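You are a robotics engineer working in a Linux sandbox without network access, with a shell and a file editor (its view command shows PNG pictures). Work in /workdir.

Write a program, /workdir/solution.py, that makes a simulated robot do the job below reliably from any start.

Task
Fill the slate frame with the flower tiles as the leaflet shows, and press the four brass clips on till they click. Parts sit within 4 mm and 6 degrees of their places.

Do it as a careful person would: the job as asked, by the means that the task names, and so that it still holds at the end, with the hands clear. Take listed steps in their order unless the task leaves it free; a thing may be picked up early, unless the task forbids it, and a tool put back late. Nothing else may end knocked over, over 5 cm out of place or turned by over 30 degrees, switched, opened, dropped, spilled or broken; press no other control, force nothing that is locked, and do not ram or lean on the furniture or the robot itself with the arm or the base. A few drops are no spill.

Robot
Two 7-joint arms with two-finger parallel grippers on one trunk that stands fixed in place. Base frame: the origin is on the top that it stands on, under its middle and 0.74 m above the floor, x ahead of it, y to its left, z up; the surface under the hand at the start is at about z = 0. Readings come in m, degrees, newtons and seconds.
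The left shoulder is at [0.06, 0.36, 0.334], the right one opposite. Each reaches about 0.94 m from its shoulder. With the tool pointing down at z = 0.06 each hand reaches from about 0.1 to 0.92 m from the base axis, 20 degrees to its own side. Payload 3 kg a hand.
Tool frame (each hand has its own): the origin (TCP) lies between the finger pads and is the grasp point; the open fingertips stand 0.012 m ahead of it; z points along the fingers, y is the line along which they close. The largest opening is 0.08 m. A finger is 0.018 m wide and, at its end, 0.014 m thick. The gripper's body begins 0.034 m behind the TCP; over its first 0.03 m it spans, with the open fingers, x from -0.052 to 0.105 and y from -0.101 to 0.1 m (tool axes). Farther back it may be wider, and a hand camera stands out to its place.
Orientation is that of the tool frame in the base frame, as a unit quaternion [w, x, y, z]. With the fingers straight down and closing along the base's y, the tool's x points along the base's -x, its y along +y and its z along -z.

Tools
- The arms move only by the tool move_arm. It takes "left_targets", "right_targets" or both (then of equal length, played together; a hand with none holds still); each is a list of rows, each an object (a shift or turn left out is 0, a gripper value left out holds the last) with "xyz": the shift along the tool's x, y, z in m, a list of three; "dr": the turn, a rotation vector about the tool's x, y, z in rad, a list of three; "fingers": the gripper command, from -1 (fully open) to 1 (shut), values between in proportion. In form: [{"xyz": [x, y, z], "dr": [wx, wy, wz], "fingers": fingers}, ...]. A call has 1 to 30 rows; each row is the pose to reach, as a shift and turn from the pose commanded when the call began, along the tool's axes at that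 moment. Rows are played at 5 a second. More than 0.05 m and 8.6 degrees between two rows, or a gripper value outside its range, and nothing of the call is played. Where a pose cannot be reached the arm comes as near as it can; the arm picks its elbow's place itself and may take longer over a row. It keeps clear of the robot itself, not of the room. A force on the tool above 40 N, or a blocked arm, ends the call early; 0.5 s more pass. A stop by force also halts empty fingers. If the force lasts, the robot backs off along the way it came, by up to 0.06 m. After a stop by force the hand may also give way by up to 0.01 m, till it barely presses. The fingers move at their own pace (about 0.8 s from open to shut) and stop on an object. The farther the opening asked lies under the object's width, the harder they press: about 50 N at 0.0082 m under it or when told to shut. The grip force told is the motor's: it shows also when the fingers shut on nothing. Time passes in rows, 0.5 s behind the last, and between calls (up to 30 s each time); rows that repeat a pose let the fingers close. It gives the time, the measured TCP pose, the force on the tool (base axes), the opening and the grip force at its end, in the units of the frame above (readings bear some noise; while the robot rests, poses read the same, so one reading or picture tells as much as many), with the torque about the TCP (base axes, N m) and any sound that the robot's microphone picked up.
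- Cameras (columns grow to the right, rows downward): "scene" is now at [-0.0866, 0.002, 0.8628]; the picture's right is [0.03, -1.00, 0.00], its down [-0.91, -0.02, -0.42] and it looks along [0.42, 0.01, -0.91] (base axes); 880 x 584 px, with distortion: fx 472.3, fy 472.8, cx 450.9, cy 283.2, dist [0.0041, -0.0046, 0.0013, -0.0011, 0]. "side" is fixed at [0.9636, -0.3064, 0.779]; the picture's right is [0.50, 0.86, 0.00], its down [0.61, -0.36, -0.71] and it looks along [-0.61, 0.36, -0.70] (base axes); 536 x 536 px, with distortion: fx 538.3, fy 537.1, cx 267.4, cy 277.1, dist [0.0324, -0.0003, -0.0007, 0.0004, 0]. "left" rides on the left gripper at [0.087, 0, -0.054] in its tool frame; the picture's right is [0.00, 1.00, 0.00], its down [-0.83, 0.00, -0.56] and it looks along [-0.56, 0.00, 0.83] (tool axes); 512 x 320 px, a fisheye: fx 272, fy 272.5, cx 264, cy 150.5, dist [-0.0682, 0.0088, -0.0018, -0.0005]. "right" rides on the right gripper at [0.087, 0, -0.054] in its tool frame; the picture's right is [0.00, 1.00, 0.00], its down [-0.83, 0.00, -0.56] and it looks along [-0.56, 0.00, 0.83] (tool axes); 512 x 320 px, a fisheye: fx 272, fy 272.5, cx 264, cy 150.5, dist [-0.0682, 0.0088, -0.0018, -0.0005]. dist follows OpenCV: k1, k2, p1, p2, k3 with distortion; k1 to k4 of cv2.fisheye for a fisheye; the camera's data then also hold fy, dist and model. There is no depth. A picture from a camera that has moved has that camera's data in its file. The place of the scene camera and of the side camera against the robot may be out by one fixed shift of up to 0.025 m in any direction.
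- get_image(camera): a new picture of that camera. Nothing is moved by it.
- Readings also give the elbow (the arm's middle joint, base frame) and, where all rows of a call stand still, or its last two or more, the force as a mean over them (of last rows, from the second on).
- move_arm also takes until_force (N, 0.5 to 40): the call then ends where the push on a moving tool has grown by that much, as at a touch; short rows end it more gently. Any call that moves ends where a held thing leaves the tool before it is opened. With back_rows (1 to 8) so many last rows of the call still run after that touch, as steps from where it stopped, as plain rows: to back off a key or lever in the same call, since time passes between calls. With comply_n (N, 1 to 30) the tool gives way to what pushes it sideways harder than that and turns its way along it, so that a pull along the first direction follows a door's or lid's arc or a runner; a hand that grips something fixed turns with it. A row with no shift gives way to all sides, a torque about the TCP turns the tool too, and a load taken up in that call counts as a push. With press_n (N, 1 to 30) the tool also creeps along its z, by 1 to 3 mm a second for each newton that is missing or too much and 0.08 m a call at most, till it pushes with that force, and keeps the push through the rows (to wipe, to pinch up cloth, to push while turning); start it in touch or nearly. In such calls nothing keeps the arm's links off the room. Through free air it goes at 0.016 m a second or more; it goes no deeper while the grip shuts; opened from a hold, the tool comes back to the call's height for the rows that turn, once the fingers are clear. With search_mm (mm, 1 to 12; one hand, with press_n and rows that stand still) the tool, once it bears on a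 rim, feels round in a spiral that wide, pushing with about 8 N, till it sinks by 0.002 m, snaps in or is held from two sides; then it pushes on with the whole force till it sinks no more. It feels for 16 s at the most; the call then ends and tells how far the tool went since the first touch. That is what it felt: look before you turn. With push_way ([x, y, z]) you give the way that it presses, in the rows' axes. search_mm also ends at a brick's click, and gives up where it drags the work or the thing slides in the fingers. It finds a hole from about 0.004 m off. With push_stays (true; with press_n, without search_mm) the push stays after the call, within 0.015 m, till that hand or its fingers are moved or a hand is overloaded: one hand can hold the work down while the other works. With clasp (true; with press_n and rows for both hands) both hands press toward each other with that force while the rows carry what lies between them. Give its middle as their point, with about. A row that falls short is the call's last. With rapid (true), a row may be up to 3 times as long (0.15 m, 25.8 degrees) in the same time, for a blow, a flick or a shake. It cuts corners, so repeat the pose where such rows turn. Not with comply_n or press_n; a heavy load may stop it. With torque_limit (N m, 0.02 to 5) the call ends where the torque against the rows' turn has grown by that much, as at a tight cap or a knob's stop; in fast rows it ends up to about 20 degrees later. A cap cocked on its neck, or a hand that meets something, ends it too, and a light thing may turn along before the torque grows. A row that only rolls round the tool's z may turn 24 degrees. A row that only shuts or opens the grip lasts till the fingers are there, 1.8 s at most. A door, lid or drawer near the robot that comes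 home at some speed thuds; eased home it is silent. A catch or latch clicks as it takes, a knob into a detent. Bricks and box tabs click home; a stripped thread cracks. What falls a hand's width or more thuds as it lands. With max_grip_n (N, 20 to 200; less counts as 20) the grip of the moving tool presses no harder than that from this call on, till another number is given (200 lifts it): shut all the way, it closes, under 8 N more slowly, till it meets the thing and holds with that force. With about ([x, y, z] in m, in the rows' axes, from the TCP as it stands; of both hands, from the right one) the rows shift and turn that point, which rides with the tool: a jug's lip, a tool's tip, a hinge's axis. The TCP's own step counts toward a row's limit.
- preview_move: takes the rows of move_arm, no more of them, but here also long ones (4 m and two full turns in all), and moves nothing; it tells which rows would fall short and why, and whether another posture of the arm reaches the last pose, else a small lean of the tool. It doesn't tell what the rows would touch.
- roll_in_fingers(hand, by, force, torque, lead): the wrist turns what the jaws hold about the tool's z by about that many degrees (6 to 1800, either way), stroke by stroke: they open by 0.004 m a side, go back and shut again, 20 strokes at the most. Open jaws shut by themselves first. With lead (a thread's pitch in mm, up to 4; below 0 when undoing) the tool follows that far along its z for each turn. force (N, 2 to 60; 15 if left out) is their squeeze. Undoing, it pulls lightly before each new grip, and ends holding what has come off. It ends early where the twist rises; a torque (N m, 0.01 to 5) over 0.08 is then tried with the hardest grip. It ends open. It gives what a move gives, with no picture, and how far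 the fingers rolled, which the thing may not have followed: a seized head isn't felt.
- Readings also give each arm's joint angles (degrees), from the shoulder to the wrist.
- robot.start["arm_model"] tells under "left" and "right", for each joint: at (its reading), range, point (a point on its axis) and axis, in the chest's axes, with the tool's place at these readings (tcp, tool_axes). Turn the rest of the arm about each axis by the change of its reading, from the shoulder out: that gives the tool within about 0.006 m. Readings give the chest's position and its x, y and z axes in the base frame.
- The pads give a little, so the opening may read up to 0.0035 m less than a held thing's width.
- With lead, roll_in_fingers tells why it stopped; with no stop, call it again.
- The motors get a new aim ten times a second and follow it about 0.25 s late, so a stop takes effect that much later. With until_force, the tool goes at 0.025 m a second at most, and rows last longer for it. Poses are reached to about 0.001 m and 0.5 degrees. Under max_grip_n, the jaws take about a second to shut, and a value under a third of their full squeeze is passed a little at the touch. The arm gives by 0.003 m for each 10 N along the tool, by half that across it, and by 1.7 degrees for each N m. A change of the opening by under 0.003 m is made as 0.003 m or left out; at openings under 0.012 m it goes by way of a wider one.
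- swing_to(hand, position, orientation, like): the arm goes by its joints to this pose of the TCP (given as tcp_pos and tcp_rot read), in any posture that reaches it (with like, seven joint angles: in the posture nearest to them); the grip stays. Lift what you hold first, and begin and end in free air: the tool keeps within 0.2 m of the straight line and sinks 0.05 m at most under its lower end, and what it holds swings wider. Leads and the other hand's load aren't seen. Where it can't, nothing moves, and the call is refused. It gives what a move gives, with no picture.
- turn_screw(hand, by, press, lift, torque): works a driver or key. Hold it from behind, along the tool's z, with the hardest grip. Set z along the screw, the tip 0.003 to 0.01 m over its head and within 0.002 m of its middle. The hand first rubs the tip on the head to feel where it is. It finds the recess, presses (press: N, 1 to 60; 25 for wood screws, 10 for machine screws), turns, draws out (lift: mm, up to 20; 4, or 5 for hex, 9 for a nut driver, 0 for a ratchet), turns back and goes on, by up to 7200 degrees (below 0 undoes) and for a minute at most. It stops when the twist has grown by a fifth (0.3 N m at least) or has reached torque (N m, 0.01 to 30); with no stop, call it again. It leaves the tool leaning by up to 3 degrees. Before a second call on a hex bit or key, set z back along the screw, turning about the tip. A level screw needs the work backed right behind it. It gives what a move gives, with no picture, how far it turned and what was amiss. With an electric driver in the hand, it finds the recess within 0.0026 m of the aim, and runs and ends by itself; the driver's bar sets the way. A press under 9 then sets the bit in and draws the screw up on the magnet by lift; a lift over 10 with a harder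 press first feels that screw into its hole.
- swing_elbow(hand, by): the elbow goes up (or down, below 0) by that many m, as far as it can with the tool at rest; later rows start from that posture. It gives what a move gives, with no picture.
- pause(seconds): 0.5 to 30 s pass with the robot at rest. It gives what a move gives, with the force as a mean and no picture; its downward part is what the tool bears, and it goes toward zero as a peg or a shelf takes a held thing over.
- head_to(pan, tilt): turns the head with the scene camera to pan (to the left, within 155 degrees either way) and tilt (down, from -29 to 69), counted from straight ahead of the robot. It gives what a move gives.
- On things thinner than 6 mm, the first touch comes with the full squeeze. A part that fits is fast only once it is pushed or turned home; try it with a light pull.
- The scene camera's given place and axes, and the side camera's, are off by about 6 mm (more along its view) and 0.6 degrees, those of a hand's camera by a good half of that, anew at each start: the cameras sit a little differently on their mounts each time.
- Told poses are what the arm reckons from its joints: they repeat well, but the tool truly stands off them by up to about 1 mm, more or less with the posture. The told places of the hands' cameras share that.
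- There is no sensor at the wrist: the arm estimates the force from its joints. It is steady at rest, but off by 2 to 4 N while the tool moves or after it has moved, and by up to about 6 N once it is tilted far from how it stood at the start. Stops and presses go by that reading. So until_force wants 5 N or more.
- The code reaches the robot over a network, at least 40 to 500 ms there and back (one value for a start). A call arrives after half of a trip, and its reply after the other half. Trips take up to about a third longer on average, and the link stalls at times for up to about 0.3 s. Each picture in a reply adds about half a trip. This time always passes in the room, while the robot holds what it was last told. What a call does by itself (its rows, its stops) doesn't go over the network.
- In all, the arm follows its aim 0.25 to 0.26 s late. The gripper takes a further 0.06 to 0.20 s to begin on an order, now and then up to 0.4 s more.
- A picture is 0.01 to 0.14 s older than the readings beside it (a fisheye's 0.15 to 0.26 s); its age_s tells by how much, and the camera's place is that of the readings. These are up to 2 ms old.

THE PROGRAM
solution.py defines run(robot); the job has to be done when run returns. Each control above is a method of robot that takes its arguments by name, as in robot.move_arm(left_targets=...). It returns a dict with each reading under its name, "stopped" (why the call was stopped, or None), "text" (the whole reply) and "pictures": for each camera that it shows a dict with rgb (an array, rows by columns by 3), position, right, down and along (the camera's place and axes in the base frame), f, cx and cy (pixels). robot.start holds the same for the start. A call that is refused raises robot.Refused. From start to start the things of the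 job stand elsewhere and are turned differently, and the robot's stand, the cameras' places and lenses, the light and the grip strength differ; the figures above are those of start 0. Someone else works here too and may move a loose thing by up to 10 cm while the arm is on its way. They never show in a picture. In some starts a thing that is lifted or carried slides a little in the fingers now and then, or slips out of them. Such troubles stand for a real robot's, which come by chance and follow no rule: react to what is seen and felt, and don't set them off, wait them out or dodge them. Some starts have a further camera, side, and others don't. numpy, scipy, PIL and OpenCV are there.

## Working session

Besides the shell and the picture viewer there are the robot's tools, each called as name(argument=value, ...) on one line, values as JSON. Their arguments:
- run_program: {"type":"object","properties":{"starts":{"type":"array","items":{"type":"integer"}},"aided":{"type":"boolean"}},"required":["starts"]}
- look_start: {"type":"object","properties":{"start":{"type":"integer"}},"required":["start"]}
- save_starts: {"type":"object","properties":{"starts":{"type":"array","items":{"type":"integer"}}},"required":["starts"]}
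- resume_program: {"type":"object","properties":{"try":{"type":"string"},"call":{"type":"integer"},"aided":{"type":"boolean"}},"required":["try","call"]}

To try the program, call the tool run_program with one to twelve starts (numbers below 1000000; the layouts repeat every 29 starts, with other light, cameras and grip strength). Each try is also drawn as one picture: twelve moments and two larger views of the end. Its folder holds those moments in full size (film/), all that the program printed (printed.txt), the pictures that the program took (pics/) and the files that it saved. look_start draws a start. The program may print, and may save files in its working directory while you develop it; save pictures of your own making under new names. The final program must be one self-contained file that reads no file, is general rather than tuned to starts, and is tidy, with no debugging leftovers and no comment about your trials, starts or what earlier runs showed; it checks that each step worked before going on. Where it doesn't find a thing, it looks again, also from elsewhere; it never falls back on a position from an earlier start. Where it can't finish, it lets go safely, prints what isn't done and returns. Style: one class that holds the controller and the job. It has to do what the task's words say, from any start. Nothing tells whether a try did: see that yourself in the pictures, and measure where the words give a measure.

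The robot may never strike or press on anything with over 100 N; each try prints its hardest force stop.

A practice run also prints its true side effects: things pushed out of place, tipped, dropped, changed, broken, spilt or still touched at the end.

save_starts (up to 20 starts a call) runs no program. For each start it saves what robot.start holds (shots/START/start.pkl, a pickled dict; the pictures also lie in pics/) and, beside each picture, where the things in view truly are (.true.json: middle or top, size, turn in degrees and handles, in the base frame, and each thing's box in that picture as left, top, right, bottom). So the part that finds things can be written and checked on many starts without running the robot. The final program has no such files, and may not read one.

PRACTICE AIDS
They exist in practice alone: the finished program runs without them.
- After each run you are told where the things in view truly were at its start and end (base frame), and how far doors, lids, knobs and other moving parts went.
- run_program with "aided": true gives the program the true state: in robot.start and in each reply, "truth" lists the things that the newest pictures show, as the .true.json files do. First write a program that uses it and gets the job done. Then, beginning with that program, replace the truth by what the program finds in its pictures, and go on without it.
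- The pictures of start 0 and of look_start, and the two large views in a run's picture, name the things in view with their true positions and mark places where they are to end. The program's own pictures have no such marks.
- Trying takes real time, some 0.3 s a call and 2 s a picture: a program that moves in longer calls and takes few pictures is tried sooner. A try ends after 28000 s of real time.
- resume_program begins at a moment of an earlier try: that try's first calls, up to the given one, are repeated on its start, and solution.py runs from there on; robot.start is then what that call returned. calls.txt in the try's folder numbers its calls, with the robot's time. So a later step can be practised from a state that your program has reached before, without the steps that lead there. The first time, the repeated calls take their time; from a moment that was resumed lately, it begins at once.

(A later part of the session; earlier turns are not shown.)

```bash
cd /workdir && cat src/f_job.py
```

```text
    # ------------------------------------------------------------------------------ planning

    def ease(self, hand, tool, obstacles, opening):
        """How much room the arm has at a tool pose and on the ways in and out; below zero if none."""
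        arm, room = self.arms[hand], .03
        for stop in [tool, backed(tool, HOVER)] + [lifted(tool)] * bool(tilt_of(tool) < 160):
            angles = posture(arm, stop)
            if angles is None:
                return -1.
            room = min(room, self.clearance(hand, angles, obstacles, opening), .08 * joint_room(arm, angles))
            if room < 0:
                break
        return room / (1 + .3 * angles[4] ** 2)

    def surroundings(self, hand, *names):
        """The obstacles that a hand meets when it handles some parts, with the other arm parked."""
        other = other_hand(hand)
        return self.obstacles(hand, names, posture(self.arms[other], self.parking(other)))

    def holds(self, name, place, ways, opening):
        """The ease of those ways (hand, yaw, lean) to hold a part at a place that leave room."""
        obstacles = {hand: self.surroundings(hand, name) for hand in HANDS}
        eases = {way: self.ease(way[0], place @ grasp(name, *way[1:]), obstacles[way[0]], opening) for way in ways}
        return {way: ease for way, ease in eases.items() if ease > .002}

    def choose(self, name, eases):
        """The easiest way that the robot can reach, shunning those near one that has failed."""
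        def merit(way):
            failures = sum(.5 + (abs((way[1] - yaw + 180) % 360 - 180) < 25) for hand, yaw, _ in self.failed if hand == way[0])
            return eases[way] * .5 ** failures / (1 + abs(way[2]) / 30)

        for way in sorted(eases, key=merit, reverse=True)[:50]:
            self.take_turn(way[0])
            if self.can_reach(way[0], self.parts[name] @ grasp(name, *way[1:])):
                return way
        return None

    def goal(self, name):
        if name in CELLS:
            return self.parts["frame"] @ pose([*KNOBS[name], FLOOR])
        return self.parts["frame"] @ pose([*PINS[CLIPS.index(name)], RIM])

    def direct_ways(self, name, place, at_goal):
        """The ways to take a part from a place that also serve at its goal, and leave room enough."""
        if name in CLIPS:
            eases = self.holds(name, place, product({way[0] for way in at_goal}, YAWS, [0]), CLIP_GRIP.approach)
        else:
            eases = self.holds(name, place, at_goal, TILE_GRIP.approach)
            eases = {way: 1.5 / (1 / ease + 1 / at_goal[way]) for way, ease in eases.items()}
        return {way: ease for way, ease in eases.items() if ease > .004}

    def plan(self, name):
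        """A way to take a part, whether it can go straight to its goal so, and the ways that serve there."""
        at_goal = self.holds(name, self.goal(name), product(HANDS, YAWS, [0]), grip_of(name).release)
        if not at_goal:
            self.extra_room += max(0., -self.shortfall(self.parts["frame"])) + .01
            self.ready = False
            raise Setback("no hand has room at the frame")
        place = self.parts[name]
        way = is_flat(place) and len(self.failed) < 3 and self.choose(name, self.direct_ways(name, place, at_goal))
        if way:
            return way, True, at_goal
        eases = {}
        for leans in LEANS:
            eases.update(self.holds(name, place, product(HANDS, YAWS, leans), grip_of(name).approach))
            if leans is LEANS[-1] or max(eases.values(), default=0) > .008 and len(self.failed) < 4:
                way = self.choose(name, eases)
                if way:
                    return way, False, at_goal
        del self.parts[name]
        raise Setback("no hand has room to take it")

    def free_spot(self, grip, at_goal):
        """A pose on the board to set the load down at with a grip, so that it can be taken anew for its goal."""
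        hand, name = self.load.hand, self.load.name
        frame, foot = self.parts["frame"], self.leaflet[0, 3]
        spots = np.array(list(product(foot - np.arange(.06, .29, .02), frame[1, 3] + np.arange(-.3, .31, .02))))
        things = np.vstack([part_balls(kind_of(other), place) for other, place in self.parts.items()])
        room = (cdist(spots, things[:, :2]) - things[:, 3]).min(1) - np.linalg.norm(OUTLINES[kind_of(name)], axis=1).max()
        room[outside(OUTLINES["frame"], apply(inverse(frame), at_height(spots, 0.))) < 0] = -1
        unsure = (np.linalg.norm(spots - self.load.origin[:2, 3], axis=1) < .06) * (not is_flat(self.load.origin))
        obstacles = self.obstacles(hand)
        for i in np.argsort(.04 * np.abs(spots[:, 1]) + .02 * unsure - np.minimum(room, .025))[:60]:
            if room[i] < .004:
                continue
            places = [level([*spots[i], BOARD_TOP], yaw) for yaw in YAWS[::2]]
            eases = [self.ease(hand, place @ grip, obstacles, grip_of(name).release) for place in places]
            for j in np.argsort(eases)[::-1][:4]:
                if (eases[j] > .006 and self.direct_ways(name, places[j], at_goal)
                        and self.can_reach(hand, places[j] @ grip)):
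                    return places[j]
        raise Setback("no free spot was found on the board")

    # ------------------------------------------------------------------------------ handling

    def find_again(self, name, views):
        """Bring a part's place up to date from close pictures."""
        last = self.parts[name]
        found = self.settled(views, name, last)
        if len(views) == 1 or found.support < .7:
            rivals = [rival for rival in self.recognise(views[-1], name) if self.is_new(name, rival.pose)]
            found = max([found, *rivals], key=lambda result: result.support + .08 * (result is found))
        if found.support < .5:
            del self.parts[name]
            raise Setback("it isn't where it was")
        self.parts[name] = found.pose
        if apart(last, found.pose) > .015:
            raise Setback("it lies otherwise than was thought")

    def take(self, name, hand, grip):
        """Grasp a part and lift it."""
        self.set_fingers(hand, grip_of(name).approach)
        self.travel(hand, backed(self.parts[name] @ grip, HOVER))
        views = []
        for back in (.032, 0):
            views.append(self.look(hand))
            self.find_again(name, views)
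            tool = self.parts[name] @ grip
            if (np.linalg.norm(difference(self.aims[hand], tool)[3:]) > .3
                    or self.ease(hand, tool, self.obstacles(hand, [name]), self.opening(hand)) < -.001):
                raise Setback("it lies otherwise than was thought")
            self.move(hand, backed(tool, back), .005, until_force=TOUCH + 3)
            if np.linalg.norm(difference(self.tool(hand), backed(tool, back))[:3]) > .003:
                raise Setback("the fingers didn't get to it")
        self.set_fingers(hand, 0.)
        narrowest, widest = grip_of(name).widths
        if not (narrowest < self.opening(hand) < widest and self.is_squeezing(hand)):
            raise Setback("the grasp missed")
        place = self.parts.pop(name)
        held = inverse(self.tool(hand)) @ place
        held[1, 3] -= apply(held, UP * grip_of(name).height)[1]
        self.load = SimpleNamespace(name=name, hand=hand, held=held, width=self.opening(hand), origin=place, clings=False)
        seen, support = self.measure_load(self.look(hand), (.0015, .001, 0, 0, 0, .04), (8, 4, 2, 2))
        if support > .45:
            self.load.held = seen
        self.lift(hand)
        self.check_grip()

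    def check_grip(self):
        if self.load and (self.opening(self.load.hand) < self.load.width / 2 or not self.is_squeezing(self.load.hand)):
            self.load = None
            raise Setback("it slipped out of the fingers")

    def measure_load(self, view, spread, reaches):
        """How the load sits in the hand by a picture, and how well that is supported."""
        self.check_grip()
        found = fit([view], kind_of(self.load.name), view.tool @ self.load.held,
                    np.multiply(spread, [1] * 3 + [self.load.name in CELLS] * 3), reaches, pivot=view.tool)
        return inverse(view.tool) @ found.pose, found.support

    def watch_load(self, view):
        """Follow the load if it has slid in the fingers, as long as it still hangs level."""
        held, support = self.measure_load(view, (.0005, .0005, .001, 0, .01, .01), (4, 2, 2))
        if support < .8:
            slid = self.measure_load(view, (.0015, .0007, .001, .04, .04, .04), (14, 8, 4, 2))
            if slid[1] > support + .15:
                held, support = slid
        if support < .45:
            raise Setback("it can't be made out in the fingers")
        self.load.held = held
        if 180 - tilt_of(held) > 4:
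            raise Setback("it has tipped in the fingers")

    def let_go(self):
        """Open the fingers and lift them off the load, then shut them to feel whether it has come along."""
        load, hand, opening = self.load, self.load.hand, grip_of(self.load.name).release
        place = self.tool(hand) @ load.held
        self.set_fingers(hand, opening)
        if load.clings:
            self.move(hand, raised(self.aims[hand], -.01), .002, until_force=TOUCH + 6)
            self.set_fingers(hand, opening + .016)
        self.move(hand, backed(self.aims[hand], HOVER), .01)
        self.set_fingers(hand, 0.)
        if self.opening(hand) > .005:
            load.clings, load.width = True, self.opening(hand)
            raise Setback("it clings to a finger")
        self.load, self.parts[load.name] = None, place

    def set_down(self, way, at_goal):
        """Put the load on a free spot of the board."""
        hand, name = self.load.hand, self.load.name
        grip = grasp(name, way[1], np.clip(way[2], -24, 52))
        spot = self.free_spot(grip, at_goal)
        self.travel(hand, lifted(spot @ grip, self.load_balls(hand)))
        self.check_grip()
        self.move(hand, raised(spot @ grip, .025), .006, until_force=TOUCH)
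        self.move(hand, raised(spot @ grip, -.006), .004, until_force=TOUCH)
        self.let_go()
        self.parts[name] = spot

    def turned_goal(self, yaw):
        return self.goal(self.load.name) @ level((0, 0, 0), yaw)

    def insert(self):
        """Put the load in its cell or on its pin."""
        hand, name, yaw = self.load.hand, self.load.name, 0
        if name in CLIPS:
            obstacles = self.obstacles(hand)
            yaw = max(YAWS, key=lambda yaw: self.ease(
                hand, self.turned_goal(yaw) @ inverse(self.load.held), obstacles, CLIP_GRIP.release))
        goal = self.turned_goal(yaw)
        self.travel(hand, raised(goal, CARRY_HEIGHT - goal[2, 3]) @ inverse(self.load.held))
        for high in (True, False):
            view = self.look(hand)
            self.check_grip()
            if high:
                self.watch_load(view)
            self.follow_frame(view)
            self.move(hand, raised(self.turned_goal(yaw), .013) @ inverse(self.load.held), .005, until_force=TOUCH)
        self.sink(self.turned_goal(yaw))
        if name in CLIPS:
            self.press_home(hand)
        self.let_go()

    def sink(self, goal):
        """Lower the load into its goal; where it is held up, press it, and then feel round for the way in."""
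        hand, name = self.load.hand, self.load.name
        self.move(hand, raised(goal, -.006) @ inverse(self.load.held), .003, until_force=TOUCH)
        for options in ({"press_n": 14}, {"press_n": 10, "search_mm": 4}, None):
            self.check_grip()
            offset = (self.tool(hand) @ self.load.held - goal)[:3, 3]
            self.robot.say("gap", name, (offset * 1e3).round(1), offset[2])
            if offset[2] < (.002 if name in CELLS else .003) + .0015 * (options is None):
                break
            if options is None:
                raise Setback("it didn't go in")
            self.play(hand, [{}] * 5, **options)
        if name in CELLS and np.hypot(*offset[:2]) > .003:
            self.move(hand, pose([*-offset[:2], .0005]) @ self.aims[hand], .001, until_force=6)

    def press_home(self, hand):
        """Push the clip in the hand ever harder, till it clicks."""
        for _ in range(12):
            reply = self.move(hand, backed(self.aims[hand], -.002), .001)
            if reply.get("heard") in ("snap", "click"):
                return
            if reply["stopped"]:
                break
        raise Setback("it didn't click")

    def is_seated(self, name, views):
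        """Whether pictures show a part lying flat at its goal."""
        hemmed = []
        if name in CELLS:
            cell = CELLS[name]
            beside = (cell + np.roll(cell, -1, 0)) / 2 + .005 * side_normals(cell)
            hemmed = [i for i, point in enumerate(beside)
                      if all(outside(CELLS[other], point) > 0 for other in CELLS if other not in self.fitted)]
        spread = np.multiply((.002, .002, .002, .04, .04, .03), (1, 1, *[len(views) > 1] * 3, name in CELLS))
        found = fit(views, kind_of(name), self.goal(name), spread, others=self.others(name), hemmed=hemmed)
        off = difference(self.goal(name), found.pose)
        self.robot.say("seat" if len(views) == 1 else "check", name, round(found.support, 2), (off * ([1e3] * 3 + [57.3] * 3)).round(1))
        return found.support > .6 and np.linalg.norm(off[:3]) < .0032 and np.linalg.norm(off[3:]) < .087

    # ------------------------------------------------------------------------------ the frame

    def shortfall(self, frame):
        """By how much a frame's place is too near to an arm's foot, or so near the board's edge that it may tip."""
        pins = apply(frame, at_height(PINS, RIM))
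        goals = apply(frame, at_height([*PINS, *KNOBS.values()], RIM))
        feet = [arm.points[0, :2] for arm in self.arms.values()]
        return self.extra_room + max(ELBOW_ROOM - cdist(goals[:, :2], feet).min(),
                                     self.leaflet[0, 3] - BOARD_DEPTH - (frame[0, 3] + 3 * pins[:, 0].min()) / 4)

    def pulls(self):
        """Straight pulls that bring the frame to a good place, the least first: a pin's number and the frame's end pose."""
        start, found = self.parts["frame"], []
        loose = [place[:3, 3] for name, place in self.parts.items() if name not in ("frame", *self.fitted)]
        for (number, pin), shift in product(enumerate(PINS), circle(.004, 24)):
            end = start
            for steps in range(50 * (shift @ start[:2, :2] @ pin > 0)):
                end = dragged(end, pin, shift)
                if apply(end, at_height(OUTLINES["frame"], 0.))[:, 0].max() > self.leaflet[0, 3] - .03:
                    break
                if self.shortfall(end) < -.006:
                    shoved = sum(max(0., .035 - outside(OUTLINES["frame"], apply(inverse(end), spot))) for spot in loose)
                    found.append((.004 * steps + .1 * abs(difference(start, end)[5]) + shoved, number, end))
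                    break
        return [pull[1:] for pull in sorted(found, key=lambda pull: pull[0])]

    def plan_pull(self):
        """A hand, the tool's pose at a pin or at the clip on it, and its pose at the end of the pull."""
        frame, opening = self.parts["frame"], CLIP_GRIP.approach
        for number, end in self.pulls()[:25]:
            name = CLIPS[number]
            grip = pose([*PINS[number], RIM + (CLIP_GRIP.height if name in self.fitted else FINGER_TIP + .002)])
            options = []
            for hand in HANDS:
                here, there = self.surroundings(hand, name), self.surroundings(hand, "frame", *self.fitted)
                for yaw in YAWS[::2]:
                    tools = [pose((place @ grip)[:3, 3], pointing(yaw)) for place in (frame, end)]
                    ease = min(self.ease(hand, tools[0], here, opening), self.ease(hand, tools[1], there, opening))
                    across = abs(tools[0][:3, 1] @ (tools[1] - tools[0])[:3, 3]) / apart(*tools)
                    options += [(min(ease, .006) * (1 + across) + ease / 100, hand, *tools)] * bool(ease > .002)
            if options:
                return max(options, key=lambda option: option[0])[1:]
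        raise Setback("it can't be pulled to a better place")

    def pull_frame(self):
        """Take the frame by a pin and slide it to where both the hands and the frame have room."""
        self.drags += 1
        hand, start, end = self.plan_pull()
        frame = self.parts["frame"]
        self.take_turn(hand)
        self.set_fingers(hand, CLIP_GRIP.approach)
        self.travel(hand, raised(start, HOVER))
        self.follow_frame(self.look(hand))
        start = self.parts["frame"] @ inverse(frame) @ start
        self.move(hand, raised(start, .02), .005, until_force=TOUCH)
        self.move(hand, start, .002, until_force=TOUCH + 3)
        self.set_fingers(hand, 0.)
        if not .002 < self.opening(hand) < CLIP_GRIP.widths[1]:
            raise Setback("the grasp missed the pin")
        self.move(hand, end, .0025, until_force=32)
        self.set_fingers(hand, CLIP_GRIP.approach)
        self.lift(hand)

    def prepare(self):
        """Find the frame, learn the cameras on it, get it to a good place and find the parts."""
        self.survey(["frame", *self.missing(TILE_ORDER)])
        if "frame" not in self.parts:
            raise Setback("it wasn't found")
        self.place_frame(self.parts["frame"])
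        views = [view for hand in HANDS for view in self.calibrate(hand)]
        frame = self.parts["frame"]
        if self.shortfall(frame) > .005 and self.drags < 6:
            self.pull_frame()
            return False
        evidence = np.mean([fleck_contrast(view, frame) for view in views])
        self.robot.say("flecks", evidence, yaw_of(frame))
        if evidence + .02 * frame[0, 1] < 0 and not self.fitted:
            self.frame_axis = -self.frame_axis
            self.place_frame(frame)
        self.survey(self.missing())
        self.ready = True
        return True

    def get_ready(self):
        return self.ready or self.insist("frame", self.prepare, 7)

    # ------------------------------------------------------------------------------ the job

    def missing(self, names=TILE_ORDER + CLIPS):
        return [name for name in names if name not in self.fitted]

    def fit_part(self, name):
        """One go at bringing a part to its goal, or to a spot from where the next go can; tell whether it is in."""
        if name not in self.parts:
            self.survey(self.missing())
        if name not in self.parts:
            raise Setback("it wasn't found")
        way, direct, at_goal = self.plan(name)
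        self.robot.say("plan", name, way, direct)
        hand = way[0]
        self.failed.append(way)
        self.take(name, hand, grasp(name, *way[1:]))
        self.failed = []
        try:
            if direct and is_flat(self.load.origin):
                self.insert()
        except Setback as setback:
            if not self.load:
                raise
            print(f"{name}: {setback}")
            self.lift(hand)
        if self.load:
            self.set_down(way, at_goal)
            return False
        if name in CELLS:
            view = self.look(hand)
            self.follow_frame(view)
            if not self.is_seated(name, [view]):
                raise Setback("it doesn't lie in its cell")
        self.parts[name] = self.goal(name)
        self.fitted.append(name)
        return True

    def inspect(self):
        """Look at the frame from all round, and strike those parts off that aren't in their places."""
        hand = HANDS[int(self.parts["frame"][1, 3] < 0)]
        self.set_fingers(hand, FULL_OPENING)
        views = self.circle_frame(hand)
        if not views:
            raise Setback("the frame can't be looked at")
        self.follow_frame(views[-1])
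        for name in [name for name in self.fitted if not self.is_seated(name, views)]:
            print(f"{name}: it isn't in its place")
            self.fitted.remove(name)
            del self.parts[name]
        return True

    def get_clear(self):
        """Let go of everything without dropping it, and lift both hands."""
        for _ in range(4):
            if self.load:
                hand = self.load.hand
                self.move(hand, raised(self.aims[hand], -self.aims[hand][2, 3]), .004, until_force=TOUCH)
                with suppress(Setback):
                    self.let_go()
        self.load = None
        for hand in HANDS:
            if self.tool(hand)[2, 3] < CARRY_HEIGHT + TILE_GRIP.height - .01:
                if self.opening(hand) > .002:
                    self.set_fingers(hand, max(self.opening(hand) + .01 * self.is_squeezing(hand), CLIP_GRIP.release))
                self.move(hand, backed(self.aims[hand], .03), .01)
                self.lift(hand)

    def insist(self, label, step, goes):
        """Repeat a step till it tells that it is done, getting clear after each setback."""
        self.failed = []
        for _ in range(goes):
            try:
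                if step():
                    return True
            except Setback as setback:
                print(f"{label}: {setback}")
                self.get_clear()
        return False

    def fit_all(self, names):
        """Fit parts one by one and inspect them, in several rounds if need be; tell whether all are in."""
        for _ in range(3):
            for name in self.missing(names):
                self.insist(name, lambda: not self.get_ready() or self.fit_part(name), 10)
                if not self.get_ready():
                    return False
            self.insist("inspection", lambda: not self.get_ready() or self.inspect(), 3)
            if not self.missing(names):
                return True
        return False

    def run(self):
        for hand in HANDS:
            self.move(hand, raised(self.tool(hand), max(0, .34 - self.tool(hand)[2, 3])), .04)
        if self.get_ready() and self.fit_all(TILE_ORDER):
            self.fit_all(TILE_ORDER + CLIPS)
        for hand in HANDS:
            self.insist(f"{hand} arm", lambda: self.park(hand), 2)
        print("Not done: " + ", ".join(self.missing()) if self.missing() else "All tiles and clips are fitted.")


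def run(robot):
    TileFitter(robot).run()
```

```bash
cd /workdir && cat src/a_head.py src/c_arm.py
```

```text
"""Fill the slate frame with the eight flower tiles and press the four brass clips on.

Poses are 4 x 4 matrices in the base frame. A part's own origin lies on its underside: under the
knob of a tile, under the middle of a clip or of the frame. Lengths are in metres.
"""
from contextlib import suppress
from itertools import islice, product
from types import SimpleNamespace

import cv2
import numpy as np
from numpy.linalg import inv as inverse
from scipy.spatial.distance import cdist
from scipy.spatial.transform import Rotation

HANDS = ("left", "right")

# The leaflet's view from above: where the joints between the tiles meet, in the frame's axes.
TOP_NODES = [(-.112, .056), (-.063, .056), (.008, .056), (.050, .056), (.112, .056)]
MID_NODES = [(-.112, -.009), (-.049, .008), (-.006, -.008), (.063, .007), (.112, -.002)]
LOW_NODES = [(-.112, -.056), (-.064, -.056), (.011, -.056), (.049, -.056), (.112, -.056)]
ROWS = ((("red", "teal", "orange", "purple"), MID_NODES, TOP_NODES),
        (("green", "yellow", "blue", "pink"), LOW_NODES, MID_NODES))
CELLS = {name: np.array([low[i], low[i + 1], top[i + 1], top[i]])
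         for names, low, top in ROWS for i, name in enumerate(names)}
TILE_ORDER = ("teal", "red", "purple", "orange", "yellow", "green", "pink", "blue")
PINS = np.array([(-.056, .064), (.056, .064), (-.056, -.064), (.056, -.064)])
CLIPS = tuple(f"clip {number}" for number in range(1, len(PINS) + 1))
# Dark flecks of the slate's floor, which tell the frame's two ends apart.
FLECKS = .001 * np.array([(-9, 30), (85, -1), (-28, -27), (-84, 16), (-11, 10), (-28, -10),
                          (-68, 9), (4, 0), (33, 15), (28, 0), (76, 30), (-25, 8)])

FRAME_HALF, RECESS_HALF = np.array([.134, .080]), np.array([.112, .056])
FLOOR, RIM, PIN_TOP, PIN_RADIUS, FRICTION_RADIUS = .016, .024, .033, .003, .085
TILE_PLAY, TILE_THICK, TILE_HEIGHT = .00045, .008, .032
KNOB_RADIUS, FLOWER_RADIUS = .009, .014
BRIM_RADIUS, BRIM_THICK, HAT_RADIUS, CLIP_HEIGHT = .015, .003, .008, .016

# The corners of each part's outer wall as (outward, up), and the edge points to take per side.
SECTIONS = {"frame": (np.array([(0, 0), (0, RIM - .0004), (-.0004, RIM)]), 44),
            "pin": (np.array([(0, RIM), (0, PIN_TOP - .0014), (-.001, PIN_TOP)]), 1),
            "tile": (np.array([(-.002, 0), (0, .002), (0, TILE_THICK - .001), (-.001, TILE_THICK)]), 24),
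            "clip": (np.array([(0, 0), (0, BRIM_THICK)]), 2)}
# Discs as (radius, height) that make up what stands on a part.
GRIPS = {"frame": [],
         "tile": [(KNOB_RADIUS, z) for z in (.008, .012, .016, .020)]
         + [(FLOWER_RADIUS, z) for z in (.023, .027, .031)],
         "clip": [(HAT_RADIUS, z) for z in (.004, .008, .012, CLIP_HEIGHT)]}

# Each surface's log(R/G), log(G/B) less the wood's, from washed out by glare to full.
TINTS = {"wood": ((-.02, -.08), (.04, .07)), "grey": ((-.16, -.28), (-.13, -.23)),
         "red": ((.45, -.24), (.72, -.20)), "pink": ((.02, -.26), (.20, -.20)),
         "orange": ((.30, .03), (.47, .42)), "yellow": ((.04, .24), (.14, .62)),
         "teal": ((-.60, -.27), (-1.03, -.25)), "green": ((-.30, -.11), (-.42, -.05)),
         "blue": ((-.35, -.48), (-.57, -.62)), "purple": ((.03, -.55), (.15, -.73))}
TINTS["clip"], USUAL_WOOD = TINTS["yellow"], np.array([.22, .33])

# The board reaches at least BOARD_DEPTH from the leaflet's foot toward the robot.
BOARD_TOP, BOARD_DEPTH, MAP_HEIGHT, LEAFLET_SLOPE = .012, .345, .02, .7
SURFACES = (0., BOARD_TOP, BOARD_TOP + FLOOR, BOARD_TOP + RIM)
# Nearer than this to an arm's foot, neither hand can work upright.
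ELBOW_ROOM = .195
# The camera post as capsules (end, end, radius).
POST = (((0, 0, 0), (0, 0, .03), .052), ((0, 0, .085), (.048, 0, .085), .03), ((0, 0, .1), (-.087, 0, .86), .025))

FULL_OPENING, FINGER_TIP = .080, .012
# How the parts are taken: the grasp point's height, the width in the grip, and the openings to
# approach and to let go.
TILE_GRIP = SimpleNamespace(height=.024, widths=(.021, .032), approach=.044, release=.036)
CLIP_GRIP = SimpleNamespace(height=.0165, widths=(.012, .019), approach=.029, release=.025)
YAWS = range(0, 360, 15)
LEANS = ((0, 12, -12), (24, -24), (36, -36, 44), (50, 55, 58, 61, 64, 67, 70))
HOVER, CARRY_HEIGHT, TOUCH = .065, .072, 9
SWELL, NOISE, GRAZE, ARM_ERROR = .6, 1.2, .3, .0004
UP = np.array([0., 0., 1.])


# ---------------------------------------------------------------------------------- geometry

def turn(vector):
    """The rotation matrix of a rotation vector."""
    return cv2.Rodrigues(np.asarray(vector, float))[0]


def pose(position=(0, 0, 0), rotation=None):
    result = np.eye(4)
    result[:3, 3] = position
    if rotation is not None:
        result[:3, :3] = rotation
    return result


def level(position, yaw=0.):
    """An upright pose, turned by yaw degrees."""
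    return pose(position, turn(UP * np.radians(yaw)))


def pointing(yaw, lean=0.):
    """The tool's axes: fingers down, camera facing yaw, fingertips leaning toward the camera."""
    return turn(UP * np.radians(yaw)) @ turn([0, np.radians(lean), 0]) @ np.diag([-1., 1., -1.])


def raised(start, height):
    return pose(UP * height) @ start


def backed(tool, distance):
    return tool @ pose(-UP * distance)


def apply(transform, points):
    return np.asarray(points) @ transform[:3, :3].T + transform[:3, 3]


def nudged(start, step):
    """A pose after a shift and a turn (six numbers) in its own axes."""
    return start @ pose(step[:3], turn(step[3:]))


def difference(start, end):
    """The six numbers that nudge start to end."""
    change = inverse(start) @ end
    return np.r_[change[:3, 3], Rotation.from_matrix(change[:3, :3]).as_rotvec()]


def yaw_of(transform):
    return np.degrees(np.arctan2(transform[1, 0], transform[0, 0]))


def heading(tool):
    """The yaw that a hand's camera faces."""
    return np.degrees(np.arctan2(-tool[0, 1], tool[1, 1]))


def tilt_of(transform):
    return np.degrees(np.arccos(np.clip(transform[2, 2], -1, 1)))


def is_flat(place):
    return tilt_of(place) < .01


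def apart(a, b):
    """The horizontal distance between two poses."""
    return np.linalg.norm(a[:2, 3] - b[:2, 3])


def side_normals(polygon):
    """The outward normals of a counter-clockwise polygon's sides."""
    sides = np.roll(polygon, -1, 0) - polygon
    return np.c_[sides[:, 1], -sides[:, 0]] / np.linalg.norm(sides, axis=1)[:, None]


def shrunk(polygon, by):
    normals = side_normals(polygon)
    levels = (normals * polygon).sum(1) - by
    return np.array([np.linalg.solve(normals[[i - 1, i]], levels[[i - 1, i]])
                     for i in range(len(polygon))])


def outside(polygon, points):
    """How far points lie outside a convex polygon; below zero inside."""
    normals = side_normals(polygon)
    return (np.asarray(points)[..., :2] @ normals.T - (normals * polygon).sum(1)).max(-1)


def rectangle(half):
    return half * np.array([(-1, -1), (1, -1), (1, 1), (-1, 1)])


def circle(radius, count):
    angles = np.arange(count) * 2 * np.pi / count
    return radius * np.c_[np.cos(angles), np.sin(angles)]


def at_height(points, z):
    return np.c_[points, np.full(len(points), z)]


def centroid(polygon):
    moments = cv2.moments(polygon.astype(np.float32))
    return np.array([moments["m10"], moments["m01"]]) / moments["m00"]


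def segment_distance(points, start, end):
    way = np.subtract(end, start)
    share = np.clip((points - start) @ way / (way @ way), 0, 1)
    return np.linalg.norm(points - start - share[:, None] * way, axis=1)


def dragged(frame, pin, shift):
    """The frame's pose after one of its pins is pulled a short way; the frame trails behind the pin."""
    lever = frame[:2, :2] @ pin
    angle = np.linalg.det([lever, shift]) / (lever @ lever + FRICTION_RADIUS ** 2)
    return level([*(frame[:2, 3] + lever + shift), BOARD_TOP], yaw_of(frame) + np.degrees(angle)) @ pose([*-pin, 0])


def kind_of(name):
    return name.split()[0]


def grip_of(name):
    return TILE_GRIP if name in CELLS else CLIP_GRIP


def grasp(name, yaw, lean):
    """The tool's pose in a part's axes. Leaning far, it takes the part with the tips of its fingers."""
    return backed(pose(UP * grip_of(name).height, pointing(yaw, lean)), .006 * (lean > 40))


def lifted(tool, load=()):
    """Where a tool goes to have its fingers and the balls of its load above everything on the board."""
    tool = backed(tool, .04 * np.hypot(*tool[:2, 2]))
    lowest = min([tool[2, 3] - TILE_GRIP.height] + [apply(tool, ball[:3])[2] - ball[3] for ball in load])
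    return raised(tool, max(0., CARRY_HEIGHT - lowest))


KNOBS = {name: centroid(cell) for name, cell in CELLS.items()}
OUTLINES = {name: shrunk(cell, TILE_PLAY) - KNOBS[name] for name, cell in CELLS.items()}
OUTLINES["frame"] = rectangle(FRAME_HALF)
OUTLINES["clip"] = circle(BRIM_RADIUS, 24)


# ---------------------------------------------------------------------------------- the arms

def make_arm(model, chest):
    axes = np.array(model["axis"])
    return SimpleNamespace(rest=np.radians(model["at"]), limits=np.radians(model["range"]),
                           points=np.array(model["point"]) + chest,
                           axes=axes / np.linalg.norm(axes, axis=1)[:, None],
                           tool=pose(np.array(model["tcp"]) + chest, np.array(model["tool_axes"]).T))


def forward(arm, angles):
    """The tool's pose, and a point and the direction of each joint's axis."""
    rotation, shift, points, axes = np.eye(3), np.zeros(3), [], []
    for point, axis, change in zip(arm.points, arm.axes, angles - arm.rest):
        points.append(rotation @ point + shift)
        axes.append(rotation @ axis)
        rotation = rotation @ turn(axis * change)
        shift = points[-1] - rotation @ point
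    return pose(shift, rotation) @ arm.tool, np.array(points), np.array(axes)


def posture(arm, target):
    """Joint angles that reach a tool pose with the elbow up and the arm little twisted, or None."""
    way = target[:2, 3] - arm.points[0, :2]
    angles = np.radians([0., 10, 0, 130, 0, 40, 0])
    angles[0] = np.arctan2(way[1], way[0]) * arm.axes[0, 2]
    roll = np.radians(yaw_of(inverse(forward(arm, angles)[0]) @ target)) * (arm.axes[6] @ arm.tool[:3, 2])
    middle = arm.limits[6].mean()
    angles[6] = (roll - middle + np.pi) % (2 * np.pi) - np.pi + middle
    twists = [2, 4]
    for _ in range(25):
        tool, points, axes = forward(arm, angles)
        error = np.r_[target[:3, 3] - tool[:3, 3],
                      .3 * cv2.Rodrigues(target[:3, :3] @ tool[:3, :3].T)[0].ravel()]
        left, values, right = np.linalg.svd(np.vstack([np.cross(axes, tool[:3, 3] - points).T, .3 * axes.T]))
        step = right[:6].T @ (values / (values ** 2 + 1e-5) * (error @ left))
        idle = right[6]
        step -= idle * (idle[twists] @ (angles + step)[twists]) / (idle[twists] @ idle[twists] + .02)
        if np.linalg.norm(error) < 3e-4 and np.abs(step).max() < .02:
            return angles if joint_room(arm, angles) > .03 else None
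        angles = angles + step * min(1, .4 / np.abs(step).max())
    return None


def joint_room(arm, angles):
    return min((angles - arm.limits[:, 0]).min(), (arm.limits[:, 1] - angles).min())


def links(arm, angles):
    """The tool's pose and the arm's links as capsules (end, end, radius), from the wrist inward."""
    tool, points, axes = forward(arm, angles)
    shoulder, elbow, wrist = points[0], points[3], points[4]
    return tool, [(*apply(tool, [(0, 0, -.11), (0, 0, -.24)]), .055), (wrist, points[6], .06),
                  (elbow, wrist, .075), (elbow - .06 * axes[3], elbow + .06 * axes[3], .065),
                  (shoulder, elbow, .07), (shoulder - .065 * axes[1], shoulder + .065 * axes[1], .062),
                  *foot_of(arm)]


def foot_of(arm):
    foot = arm.points[0] * [1, 1, 0]
    return [(foot, foot + .25 * UP, .06), (foot, foot + .03 * UP, .07)]


def other_hand(hand):
    return HANDS[1 - HANDS.index(hand)]


def gripper_blocks(opening):
    """The gripper as boxes (least corner, greatest corner) in the tool's axes; the fingers come last."""
    half = opening / 2
    blocks = [((-.023, -.103, -.06), (.023, .103, -.034)), ((-.032, -.107, -.125), (.032, .107, -.06)),
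              ((-.054, -.019, -.084), (0, .019, -.043)), ((0, -.017, -.105), (.116, .017, -.048))]
    for side in (-1, 1):
        for x, thick, back, front in ((.011, .026, -.034, -.014), (.009, .019, -.014, 0), (.009, .014, 0, FINGER_TIP)):
            near, far = sorted((side * half, side * (half + thick)))
            blocks.append(((-x, near, back), (x, far, front)))
    return np.array(blocks)


def balls(start, end, radius, spacing=.02):
    """A capsule as rows of x, y, z and radius."""
    count = int(np.linalg.norm(np.subtract(end, start)) / spacing) + 2
    return np.c_[np.linspace(start, end, count), np.full(count, radius)]


def part_balls(name, place):
    """A part as rows of x, y, z and radius."""
    if name == "clip":
        local = np.array([(0, 0, .008, .011), (0, 0, -.003, BRIM_RADIUS)])
    elif name == "frame":
        rim = at_height(rectangle(FRAME_HALF - .006), RIM - .006)
        local = np.vstack([balls(rim[i - 1], rim[i], .007, .008) for i in range(4)]
                          + [(*pin, PIN_TOP - .003, .004) for pin in PINS])
    else:
        rim = at_height(shrunk(OUTLINES[name], .004), .004)
        local = np.vstack([balls(rim[i - 1], rim[i], .005, .01) for i in range(4)]
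                          + [(0, 0, TILE_HEIGHT - .011, FLOWER_RADIUS)])
    return np.c_[apply(place, local[:, :3]), local[:, 3]]


def block_distance(blocks, points):
    """Each point's distance from the nearest of some boxes."""
    beyond = np.maximum(blocks[:, :1] - points, points - blocks[:, 1:])
    return np.linalg.norm(np.maximum(beyond, 0), axis=2).min(0)
```

```bash
cd /workdir && cat src/d_control.py src/e_look.py
```

```text
class Setback(Exception):
    """A step didn't work; the job looks again and tries anew."""


class TileFitter:
    """Drives the two arms and does the job."""

    def __init__(self, robot):
        self.robot = robot
        self.readings = dict(robot.start)
        chest = np.array(robot.start["chest position"])
        self.arms = {hand: make_arm(robot.start["arm_model"][hand], chest) for hand in HANDS}
        self.told_mounts = {hand: inverse(self.tool(hand)) @ camera_pose(robot.start["pictures"][hand])
                            for hand in HANDS}
        self.mount_errors = {hand: np.zeros(6) for hand in HANDS}
        self.aims = {hand: self.tool(hand) for hand in HANDS}
        self.woods = {}
        self.leaflet = level((.52, 0, 0))
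        self.parts = {}
        self.fitted = []
        self.load = None
        self.failed = []
        self.frame_axis = np.zeros(3)
        self.extra_room = 0.
        self.drags = 0
        self.ready = False

    # ------------------------------------------------------------------------------ readings

    def tool(self, hand):
        w, x, y, z = self.readings[hand + "_tcp_rot"]
        return pose(self.readings[hand + "_tcp_pos"], Rotation.from_quat([x, y, z, w]).as_matrix())

    def angles(self, hand):
        return np.radians(self.readings[hand + "_joint angles"])

    def opening(self, hand):
        return self.readings[hand + "_grip_width"]

    def is_squeezing(self, hand):
        return self.readings[hand + "_grasp_force"] > 5

    def look(self, hand):
        picture = self.robot.get_image(camera=hand)["pictures"][hand]
        return make_view(hand, picture, self.told_mounts[hand], self.mount_errors[hand], self.opening(hand))

    # ------------------------------------------------------------------------------ moves

    def play(self, hand, rows, **options):
        reply = self.robot.move_arm(**{hand + "_targets": rows}, **options)
        self.readings.update(reply)
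        if reply["stopped"] or "press_n" in options:
            self.aims[hand] = self.tool(hand)
        return reply

    def move(self, hand, target, pace=.02, **options):
        """A short straight move, pace metres a row."""
        step, self.aims[hand] = difference(self.aims[hand], target), target
        count = int(np.clip(np.ceil(max(np.linalg.norm(step[:3]) / pace, np.linalg.norm(step[3:]) / .1)), 1, 30))
        rows = [{"xyz": list(step[:3] * i / count), "dr": list(step[3:] * i / count)}
                for i in range(1, count + 1)]
        return self.play(hand, rows, **options)

    def set_fingers(self, hand, opening, **options):
        self.play(hand, [{"fingers": 1 - 2 * opening / FULL_OPENING}] * 3, **options)

    def swing(self, hand, target, angles, splits=4):
        """Go to a pose by the joints, in shorter legs if need be; tell whether the robot took the way."""
        x, y, z, w = Rotation.from_matrix(target[:3, :3]).as_quat()
        try:
            self.readings.update(self.robot.swing_to(hand=hand, position=list(target[:3, 3]),
                                                     orientation=[w, x, y, z], like=list(np.degrees(angles))))
        except self.robot.Refused:
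            middle = (self.angles(hand) + angles) / 2
            if np.abs(angles - middle).max() > .12:
                return (splits > 0 and self.swing(hand, forward(self.arms[hand], middle)[0], middle, splits - 1)
                        and self.swing(hand, target, angles, splits - 1))
            if not self.can_reach(hand, target, straight=True):
                return False
            self.move(hand, target)
        self.aims[hand] = target
        if np.linalg.norm(self.tool(hand)[:3, 3] - target[:3, 3]) > .004:
            self.aims[hand] = self.tool(hand)
            self.check_grip()
            raise Setback("the arm was stopped on its way")
        return True

    # ------------------------------------------------------------------------------ room to move

    def obstacles(self, hand, without=(), other_angles=None):
        """The post, the other arm and the parts as balls."""
        other = other_hand(hand)
        tool, capsules = links(self.arms[other], self.angles(other) if other_angles is None else other_angles)
        capsules += [(*apply(tool, [(x, -.07, -.07), (x, .07, -.07)]), .06) for x in (0, .06)]
        return np.vstack([balls(start, end, radius + .045) for start, end, radius in capsules]
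                         + [balls(*capsule) for capsule in [*POST, *foot_of(self.arms[hand])]]
                         + [part_balls(kind_of(name), place) for name, place in self.parts.items()
                            if name not in without])

    def load_balls(self, hand):
        """What a hand holds, as balls in the tool's axes."""
        return part_balls(kind_of(self.load.name), self.load.held) if self.load and self.load.hand == hand else ()

    def clearance(self, hand, angles, obstacles, opening, load=()):
        """How near the arm, and the balls of a load in the tool's axes, come to anything."""
        tool, capsules = links(self.arms[hand], angles)
        centres, radii = obstacles[:, :3], obstacles[:, 3]
        blocks = gripper_blocks(opening)
        local = apply(inverse(tool), centres)
        gaps = [(block_distance(blocks, local) - radii).min()]
        gaps += [(segment_distance(centres, start, end) - radii).min() - radius
                 for start, end, radius in capsules[:2]]
        far = np.linalg.norm(centres[:, :2] - self.arms[hand].points[0, :2], axis=1) > .1
        gaps += [(segment_distance(centres[far], start, end) - radii[far]).min() - radius
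                 for start, end, radius in capsules[2:4]]
        corners = apply(tool, np.array([list(product(*block.T)) for block in blocks]))
        gaps.append(corners[:-6, :, 2].min() - BOARD_TOP)
        rounded = [np.c_[corners.reshape(-1, 3), np.zeros(8 * len(blocks))], balls(*capsules[0], 1.)]
        if len(load):
            gaps.append((cdist(load[:, :3], local) - load[:, 3:] - radii).min())
            rounded.append(np.c_[apply(tool, load[:, :3]), load[:, 3]])
        rounded = np.vstack(rounded)
        x, _, z = apply(inverse(self.leaflet), rounded[:, :3]).T
        gaps.append(((LEAFLET_SLOPE * z - x) / np.hypot(1, LEAFLET_SLOPE) - rounded[:, 3]).min())
        return min(gaps)

    def detours(self, hand, start, target):
        """Lists of stops between two tool poses, the shortest first."""
        foot = self.arms[hand].points[0] * [1, 1, 0]
        yield []
        for rise in (.025, .06, .12):
            yield [raised(start, rise)]
            yield [raised(target, rise)]
            yield [raised(start, rise), raised(target, rise)]
        for radius, rise in product((.36, .43, .3), (.03, .1, .2)):
            stops = []
            for end in (start, target):
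                way = (end[:3, 3] - foot) * [1, 1, 0]
                stops.append(pose(foot + radius * way / np.linalg.norm(way) + UP * (end[2, 3] + rise),
                                  pointing(heading(end))))
            yield stops[:1]
            yield stops[1:]
            yield stops
            yield [raised(start, rise), *stops, raised(target, rise)]

    def clear_ways(self, hand, target):
        """Ways to a tool pose that keep clear of everything known, each a list of poses with their postures."""
        arm, opening, obstacles = self.arms[hand], self.opening(hand), self.obstacles(hand)
        load = self.load_balls(hand)

        def room(angles):
            return self.clearance(hand, angles, obstacles, opening, load)

        first, last = self.angles(hand), posture(arm, target)
        if last is None:
            raise Setback("a pose is out of reach")
        needed = min(.015, .7 * room(first), .7 * room(last), room(first) - .001)
        lowest = min(self.tool(hand)[2, 3], target[2, 3]) - .012
        for stops in self.detours(hand, self.tool(hand), target):
            postures = [first] + [posture(arm, stop) for stop in stops] + [last]
            if any(angles is None for angles in postures):
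                continue
            way = [angles for a, b in zip(postures, postures[1:])
                   for angles in np.linspace(a, b, int(np.abs(b - a)[:4].max() / .04 + np.abs(b - a).max() / .2) + 3)]
            if all(room(angles) >= needed and forward(arm, angles)[0][2, 3] > lowest for angles in way):
                yield list(zip([*stops, target], postures[1:]))

    def travel(self, hand, target):
        """Swing the arm to a tool pose by the first clear way that the robot takes."""
        for refused in (0, 1, 2, 4, 7, 11):
            way = next(islice(self.clear_ways(hand, target), refused, None), None)
            if way is None:
                break
            if all(self.swing(hand, *leg) for leg in way):
                return
        raise Setback("no clear way was found")

    def can_reach(self, hand, target, straight=False):
        """Whether the robot itself finds a clear posture for a tool pose, or a straight way there."""
        step = difference(self.aims[hand], target)
        text = self.robot.preview_move(**{hand + "_targets": [{"xyz": list(step[:3]), "dr": list(step[3:])}]})["text"]
        return "every row is in reach" in text or not straight and "another posture of the arm reaches" in text

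    def lift(self, hand):
        self.move(hand, lifted(self.aims[hand], self.load_balls(hand)), .008)

    def parking(self, hand):
        """A pose out to the side, where the arm's shoulder is turned edge on to the frame."""
        foot = self.arms[hand].points[0] * [1, 1, 0]
        yaw = 130 * np.sign(foot[1])
        return pose(apply(level(foot, yaw), [.41, 0, .26]), pointing(yaw))

    def park(self, hand):
        if np.linalg.norm(difference(self.tool(hand), self.parking(hand))) > .05:
            self.travel(hand, self.parking(hand))
        return True

    def take_turn(self, hand):
        """Get the other arm out of this one's way."""
        self.park(other_hand(hand))

    # ------------------------------------------------------------------------------ looking

    def gaze(self, hand, targets):
        """A picture from the first of some tool poses that the arm gets to, as a list of one or none."""
        for target in targets:
            angles = posture(self.arms[hand], target)
            if angles is None or self.clearance(hand, angles, self.obstacles(hand), self.opening(hand),
                                                self.load_balls(hand)) < .015:
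                continue
            try:
                self.travel(hand, target)
            except Setback:
                continue
            return [self.look(hand)]
        return []

    def others(self, name):
        """The tiles and clips that may hide some of a part."""
        found = [(kind_of(other), place) for other, place in self.parts.items() if other not in (name, "frame")]
        if self.load and self.load.name != name:
            found.append((kind_of(self.load.name), self.tool(self.load.hand) @ self.load.held))
        return found

    def settled(self, views, name, guess):
        """A part's fit from a rough guess. If it seems to lie flat, it is put on the nearest surface."""
        kind = kind_of(name)
        others = [(other, place) for other, place in self.others(name) if .025 < apart(place, guess) < .2]
        spread = {"frame": (.01, .01, .003, .05, .05, .05), "clip": (.006, .006, .008, 0, 0, 0)}.get(
            kind, (.006, .006, .008, .15, .15, .1))
        found = fit(views, kind, guess, spread, (9, 5, 3, 2), others)
        height = min(SURFACES, key=lambda z: abs(z - found.pose[2, 3]))
        if tilt_of(found.pose) < (3 if kind == "frame" else 7):
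            eye, origin = views[-1].camera[:3, 3], found.pose[:3, 3]
            upright = level(eye + (origin - eye) * (eye[2] - height) / (eye[2] - origin[2]), yaw_of(found.pose))
            flat = fit(views, kind, upright, np.multiply(spread, (1, 1, 0, 0, 0, 1)), (4, 2, 2), others)
            if flat.support > found.support - .2:
                return flat
        return found

    def mapped(self, view):
        """A picture's top view and the masks of the surfaces in it."""
        if not hasattr(view, "flat"):
            view.flat = top_view(view)
            if view.hand not in self.woods:
                self.woods[view.hand] = wood_tint(view.flat)
            view.masks = surfaces(view.flat, self.woods[view.hand])
        return view.flat, view.masks

    def recognise(self, view, name):
        """What a picture shows that is shaped and coloured like a part, as fits with a merit."""
        found = []
        for poses in sightings(*self.mapped(view), kind_of(name))[:6 if kind_of(name) == "clip" else 3]:
            x, y, _ = poses[0][0][:3, 3]
            if not (.08 < x < self.leaflet[0, 3] + .01 and abs(y) < .7):
                continue
            for guess, misfit in poses:
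                if misfit < min(poses[0][1] + .0007, .006):
                    result = self.settled([view], name, guess)
                    result.merit = result.support - 100 * misfit - .2 * slant(view, guess)
                    found += [result] * bool(result.support > .5)
        return sorted(found, key=lambda result: -result.merit)

    def overview(self, hand, shift):
        """Pictures straight down on this hand's half of the board."""
        self.take_turn(hand)
        self.set_fingers(hand, 0.)
        side, views = np.sign(self.arms[hand].points[0, 1]), []
        for y in (.39, .13):
            views += self.gaze(hand, [pose((x + shift[0], side * y + shift[1], .3), pointing(0, 32)) for x in (.37, .41)])
        return views[::-1]

    def survey(self, names):
        """Find parts on the board, looking from other places too while some are missing."""
        views = []
        for shift in ((0, 0), (-.04, .08), (.03, -.08)):
            views += [view for hand in HANDS for view in self.overview(hand, shift)]
            feet = [x for view in views for x in leaflet_foot(*self.mapped(view))]
            if len(feet) > 50:
                self.leaflet = level((np.median(feet), 0, 0))
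            self.parts = {name: place for name, place in self.parts.items() if name not in names}
            seen = {kind: sorted((found for view in views for found in self.recognise(view, kind)),
                                 key=lambda found: -found.merit) for kind in {kind_of(name) for name in names}}
            for name in names:
                for found in seen[kind_of(name)]:
                    near = sorted((view for view in views if slant(view, found.pose) < 1.1),
                                  key=lambda view: -slant(view, found.pose))
                    place = self.settled(near, name, found.pose).pose if near else found.pose
                    if self.is_new(name, place):
                        self.parts[name] = place
                        break
            if all(name in self.parts for name in names):
                return

    def is_new(self, name, place):
        """Whether a part seen at a place can't be some other part that is known."""
        return name not in CLIPS or all(apart(place, other) > .026 for _, other in self.others(name))

    def circle_frame(self, hand):
        """Pictures of the frame from all the sides that the hand can turn to."""
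        self.take_turn(hand)
        centre, foot = self.parts["frame"][:3, 3], self.arms[hand].points[0]
        bearing, views = np.arctan2(centre[1] - foot[1], centre[0] - foot[0]), []
        for offset in (-80, -10, 60, 130, 185):
            yaw = bearing - np.radians(offset) * np.sign(foot[1])
            views += self.gaze(hand, [
                pose(centre + turn(UP * yaw) @ [.02, 0, 0] + turn(UP * bearing) @ [out, 0, height],
                     pointing(np.degrees(yaw), lean))
                for height, out, lean in product((.15, .19), (0, .05, -.05), (10, 25))])
        return views

    def calibrate(self, hand):
        """Learn how the camera sits on the hand from pictures of the frame, and return them."""
        views = self.circle_frame(hand)
        frame = self.parts["frame"]
        frame = pose([*frame[:2, 3], BOARD_TOP], frame[:3, :3])
        found = fit(views, "frame", frame, (.01, .01, .0005, .05, .05, .05), (14, 8, 4, 2.5, 2.5),
                    self.others("frame"), mount_spread=(.004,) * 3 + (.008,) * 3)
        if len(views) < 3 or found.support < .45:
            raise Setback("the frame wasn't seen well enough")
        self.mount_errors[hand] = difference(pose(), nudged(nudged(pose(), self.mount_errors[hand]), found.mount))
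        self.place_frame(found.pose)
        for view in views:
            view.camera = nudged(view.camera, found.mount)
        return views

    def place_frame(self, frame):
        """Note where the frame is, the same way round as before; what is fitted to it goes with it."""
        self.parts["frame"] = frame @ level((0, 0, 0), 180 * (frame[:3, 0] @ self.frame_axis < 0))
        self.frame_axis = self.parts["frame"][:3, 0]
        self.parts.update({name: self.goal(name) for name in self.fitted})

    def follow_frame(self, view):
        """Bring the frame's place up to date from a close picture, or else look for it from above."""
        last = self.parts["frame"]
        for reaches, scale, needed in (((5, 3, 2, 2), 1, .65), ((20, 12, 6, 3, 2), 4, .75)):
            found = fit([view], "frame", last, (.002 * scale, .002 * scale, 0, 0, 0, .01 * scale),
                        reaches, self.others("frame"))
            if found.support > needed:
                self.place_frame(found.pose)
                return
        self.ready = False
        self.lift(view.hand)
        for above in self.gaze(view.hand, [pose((x, last[1, 3], .3), pointing(0, 32)) for x in (.37, .41)]):
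            for found in self.recognise(above, "frame")[:1]:
                self.place_frame(found.pose)
        raise Setback("the frame isn't where it was")
```

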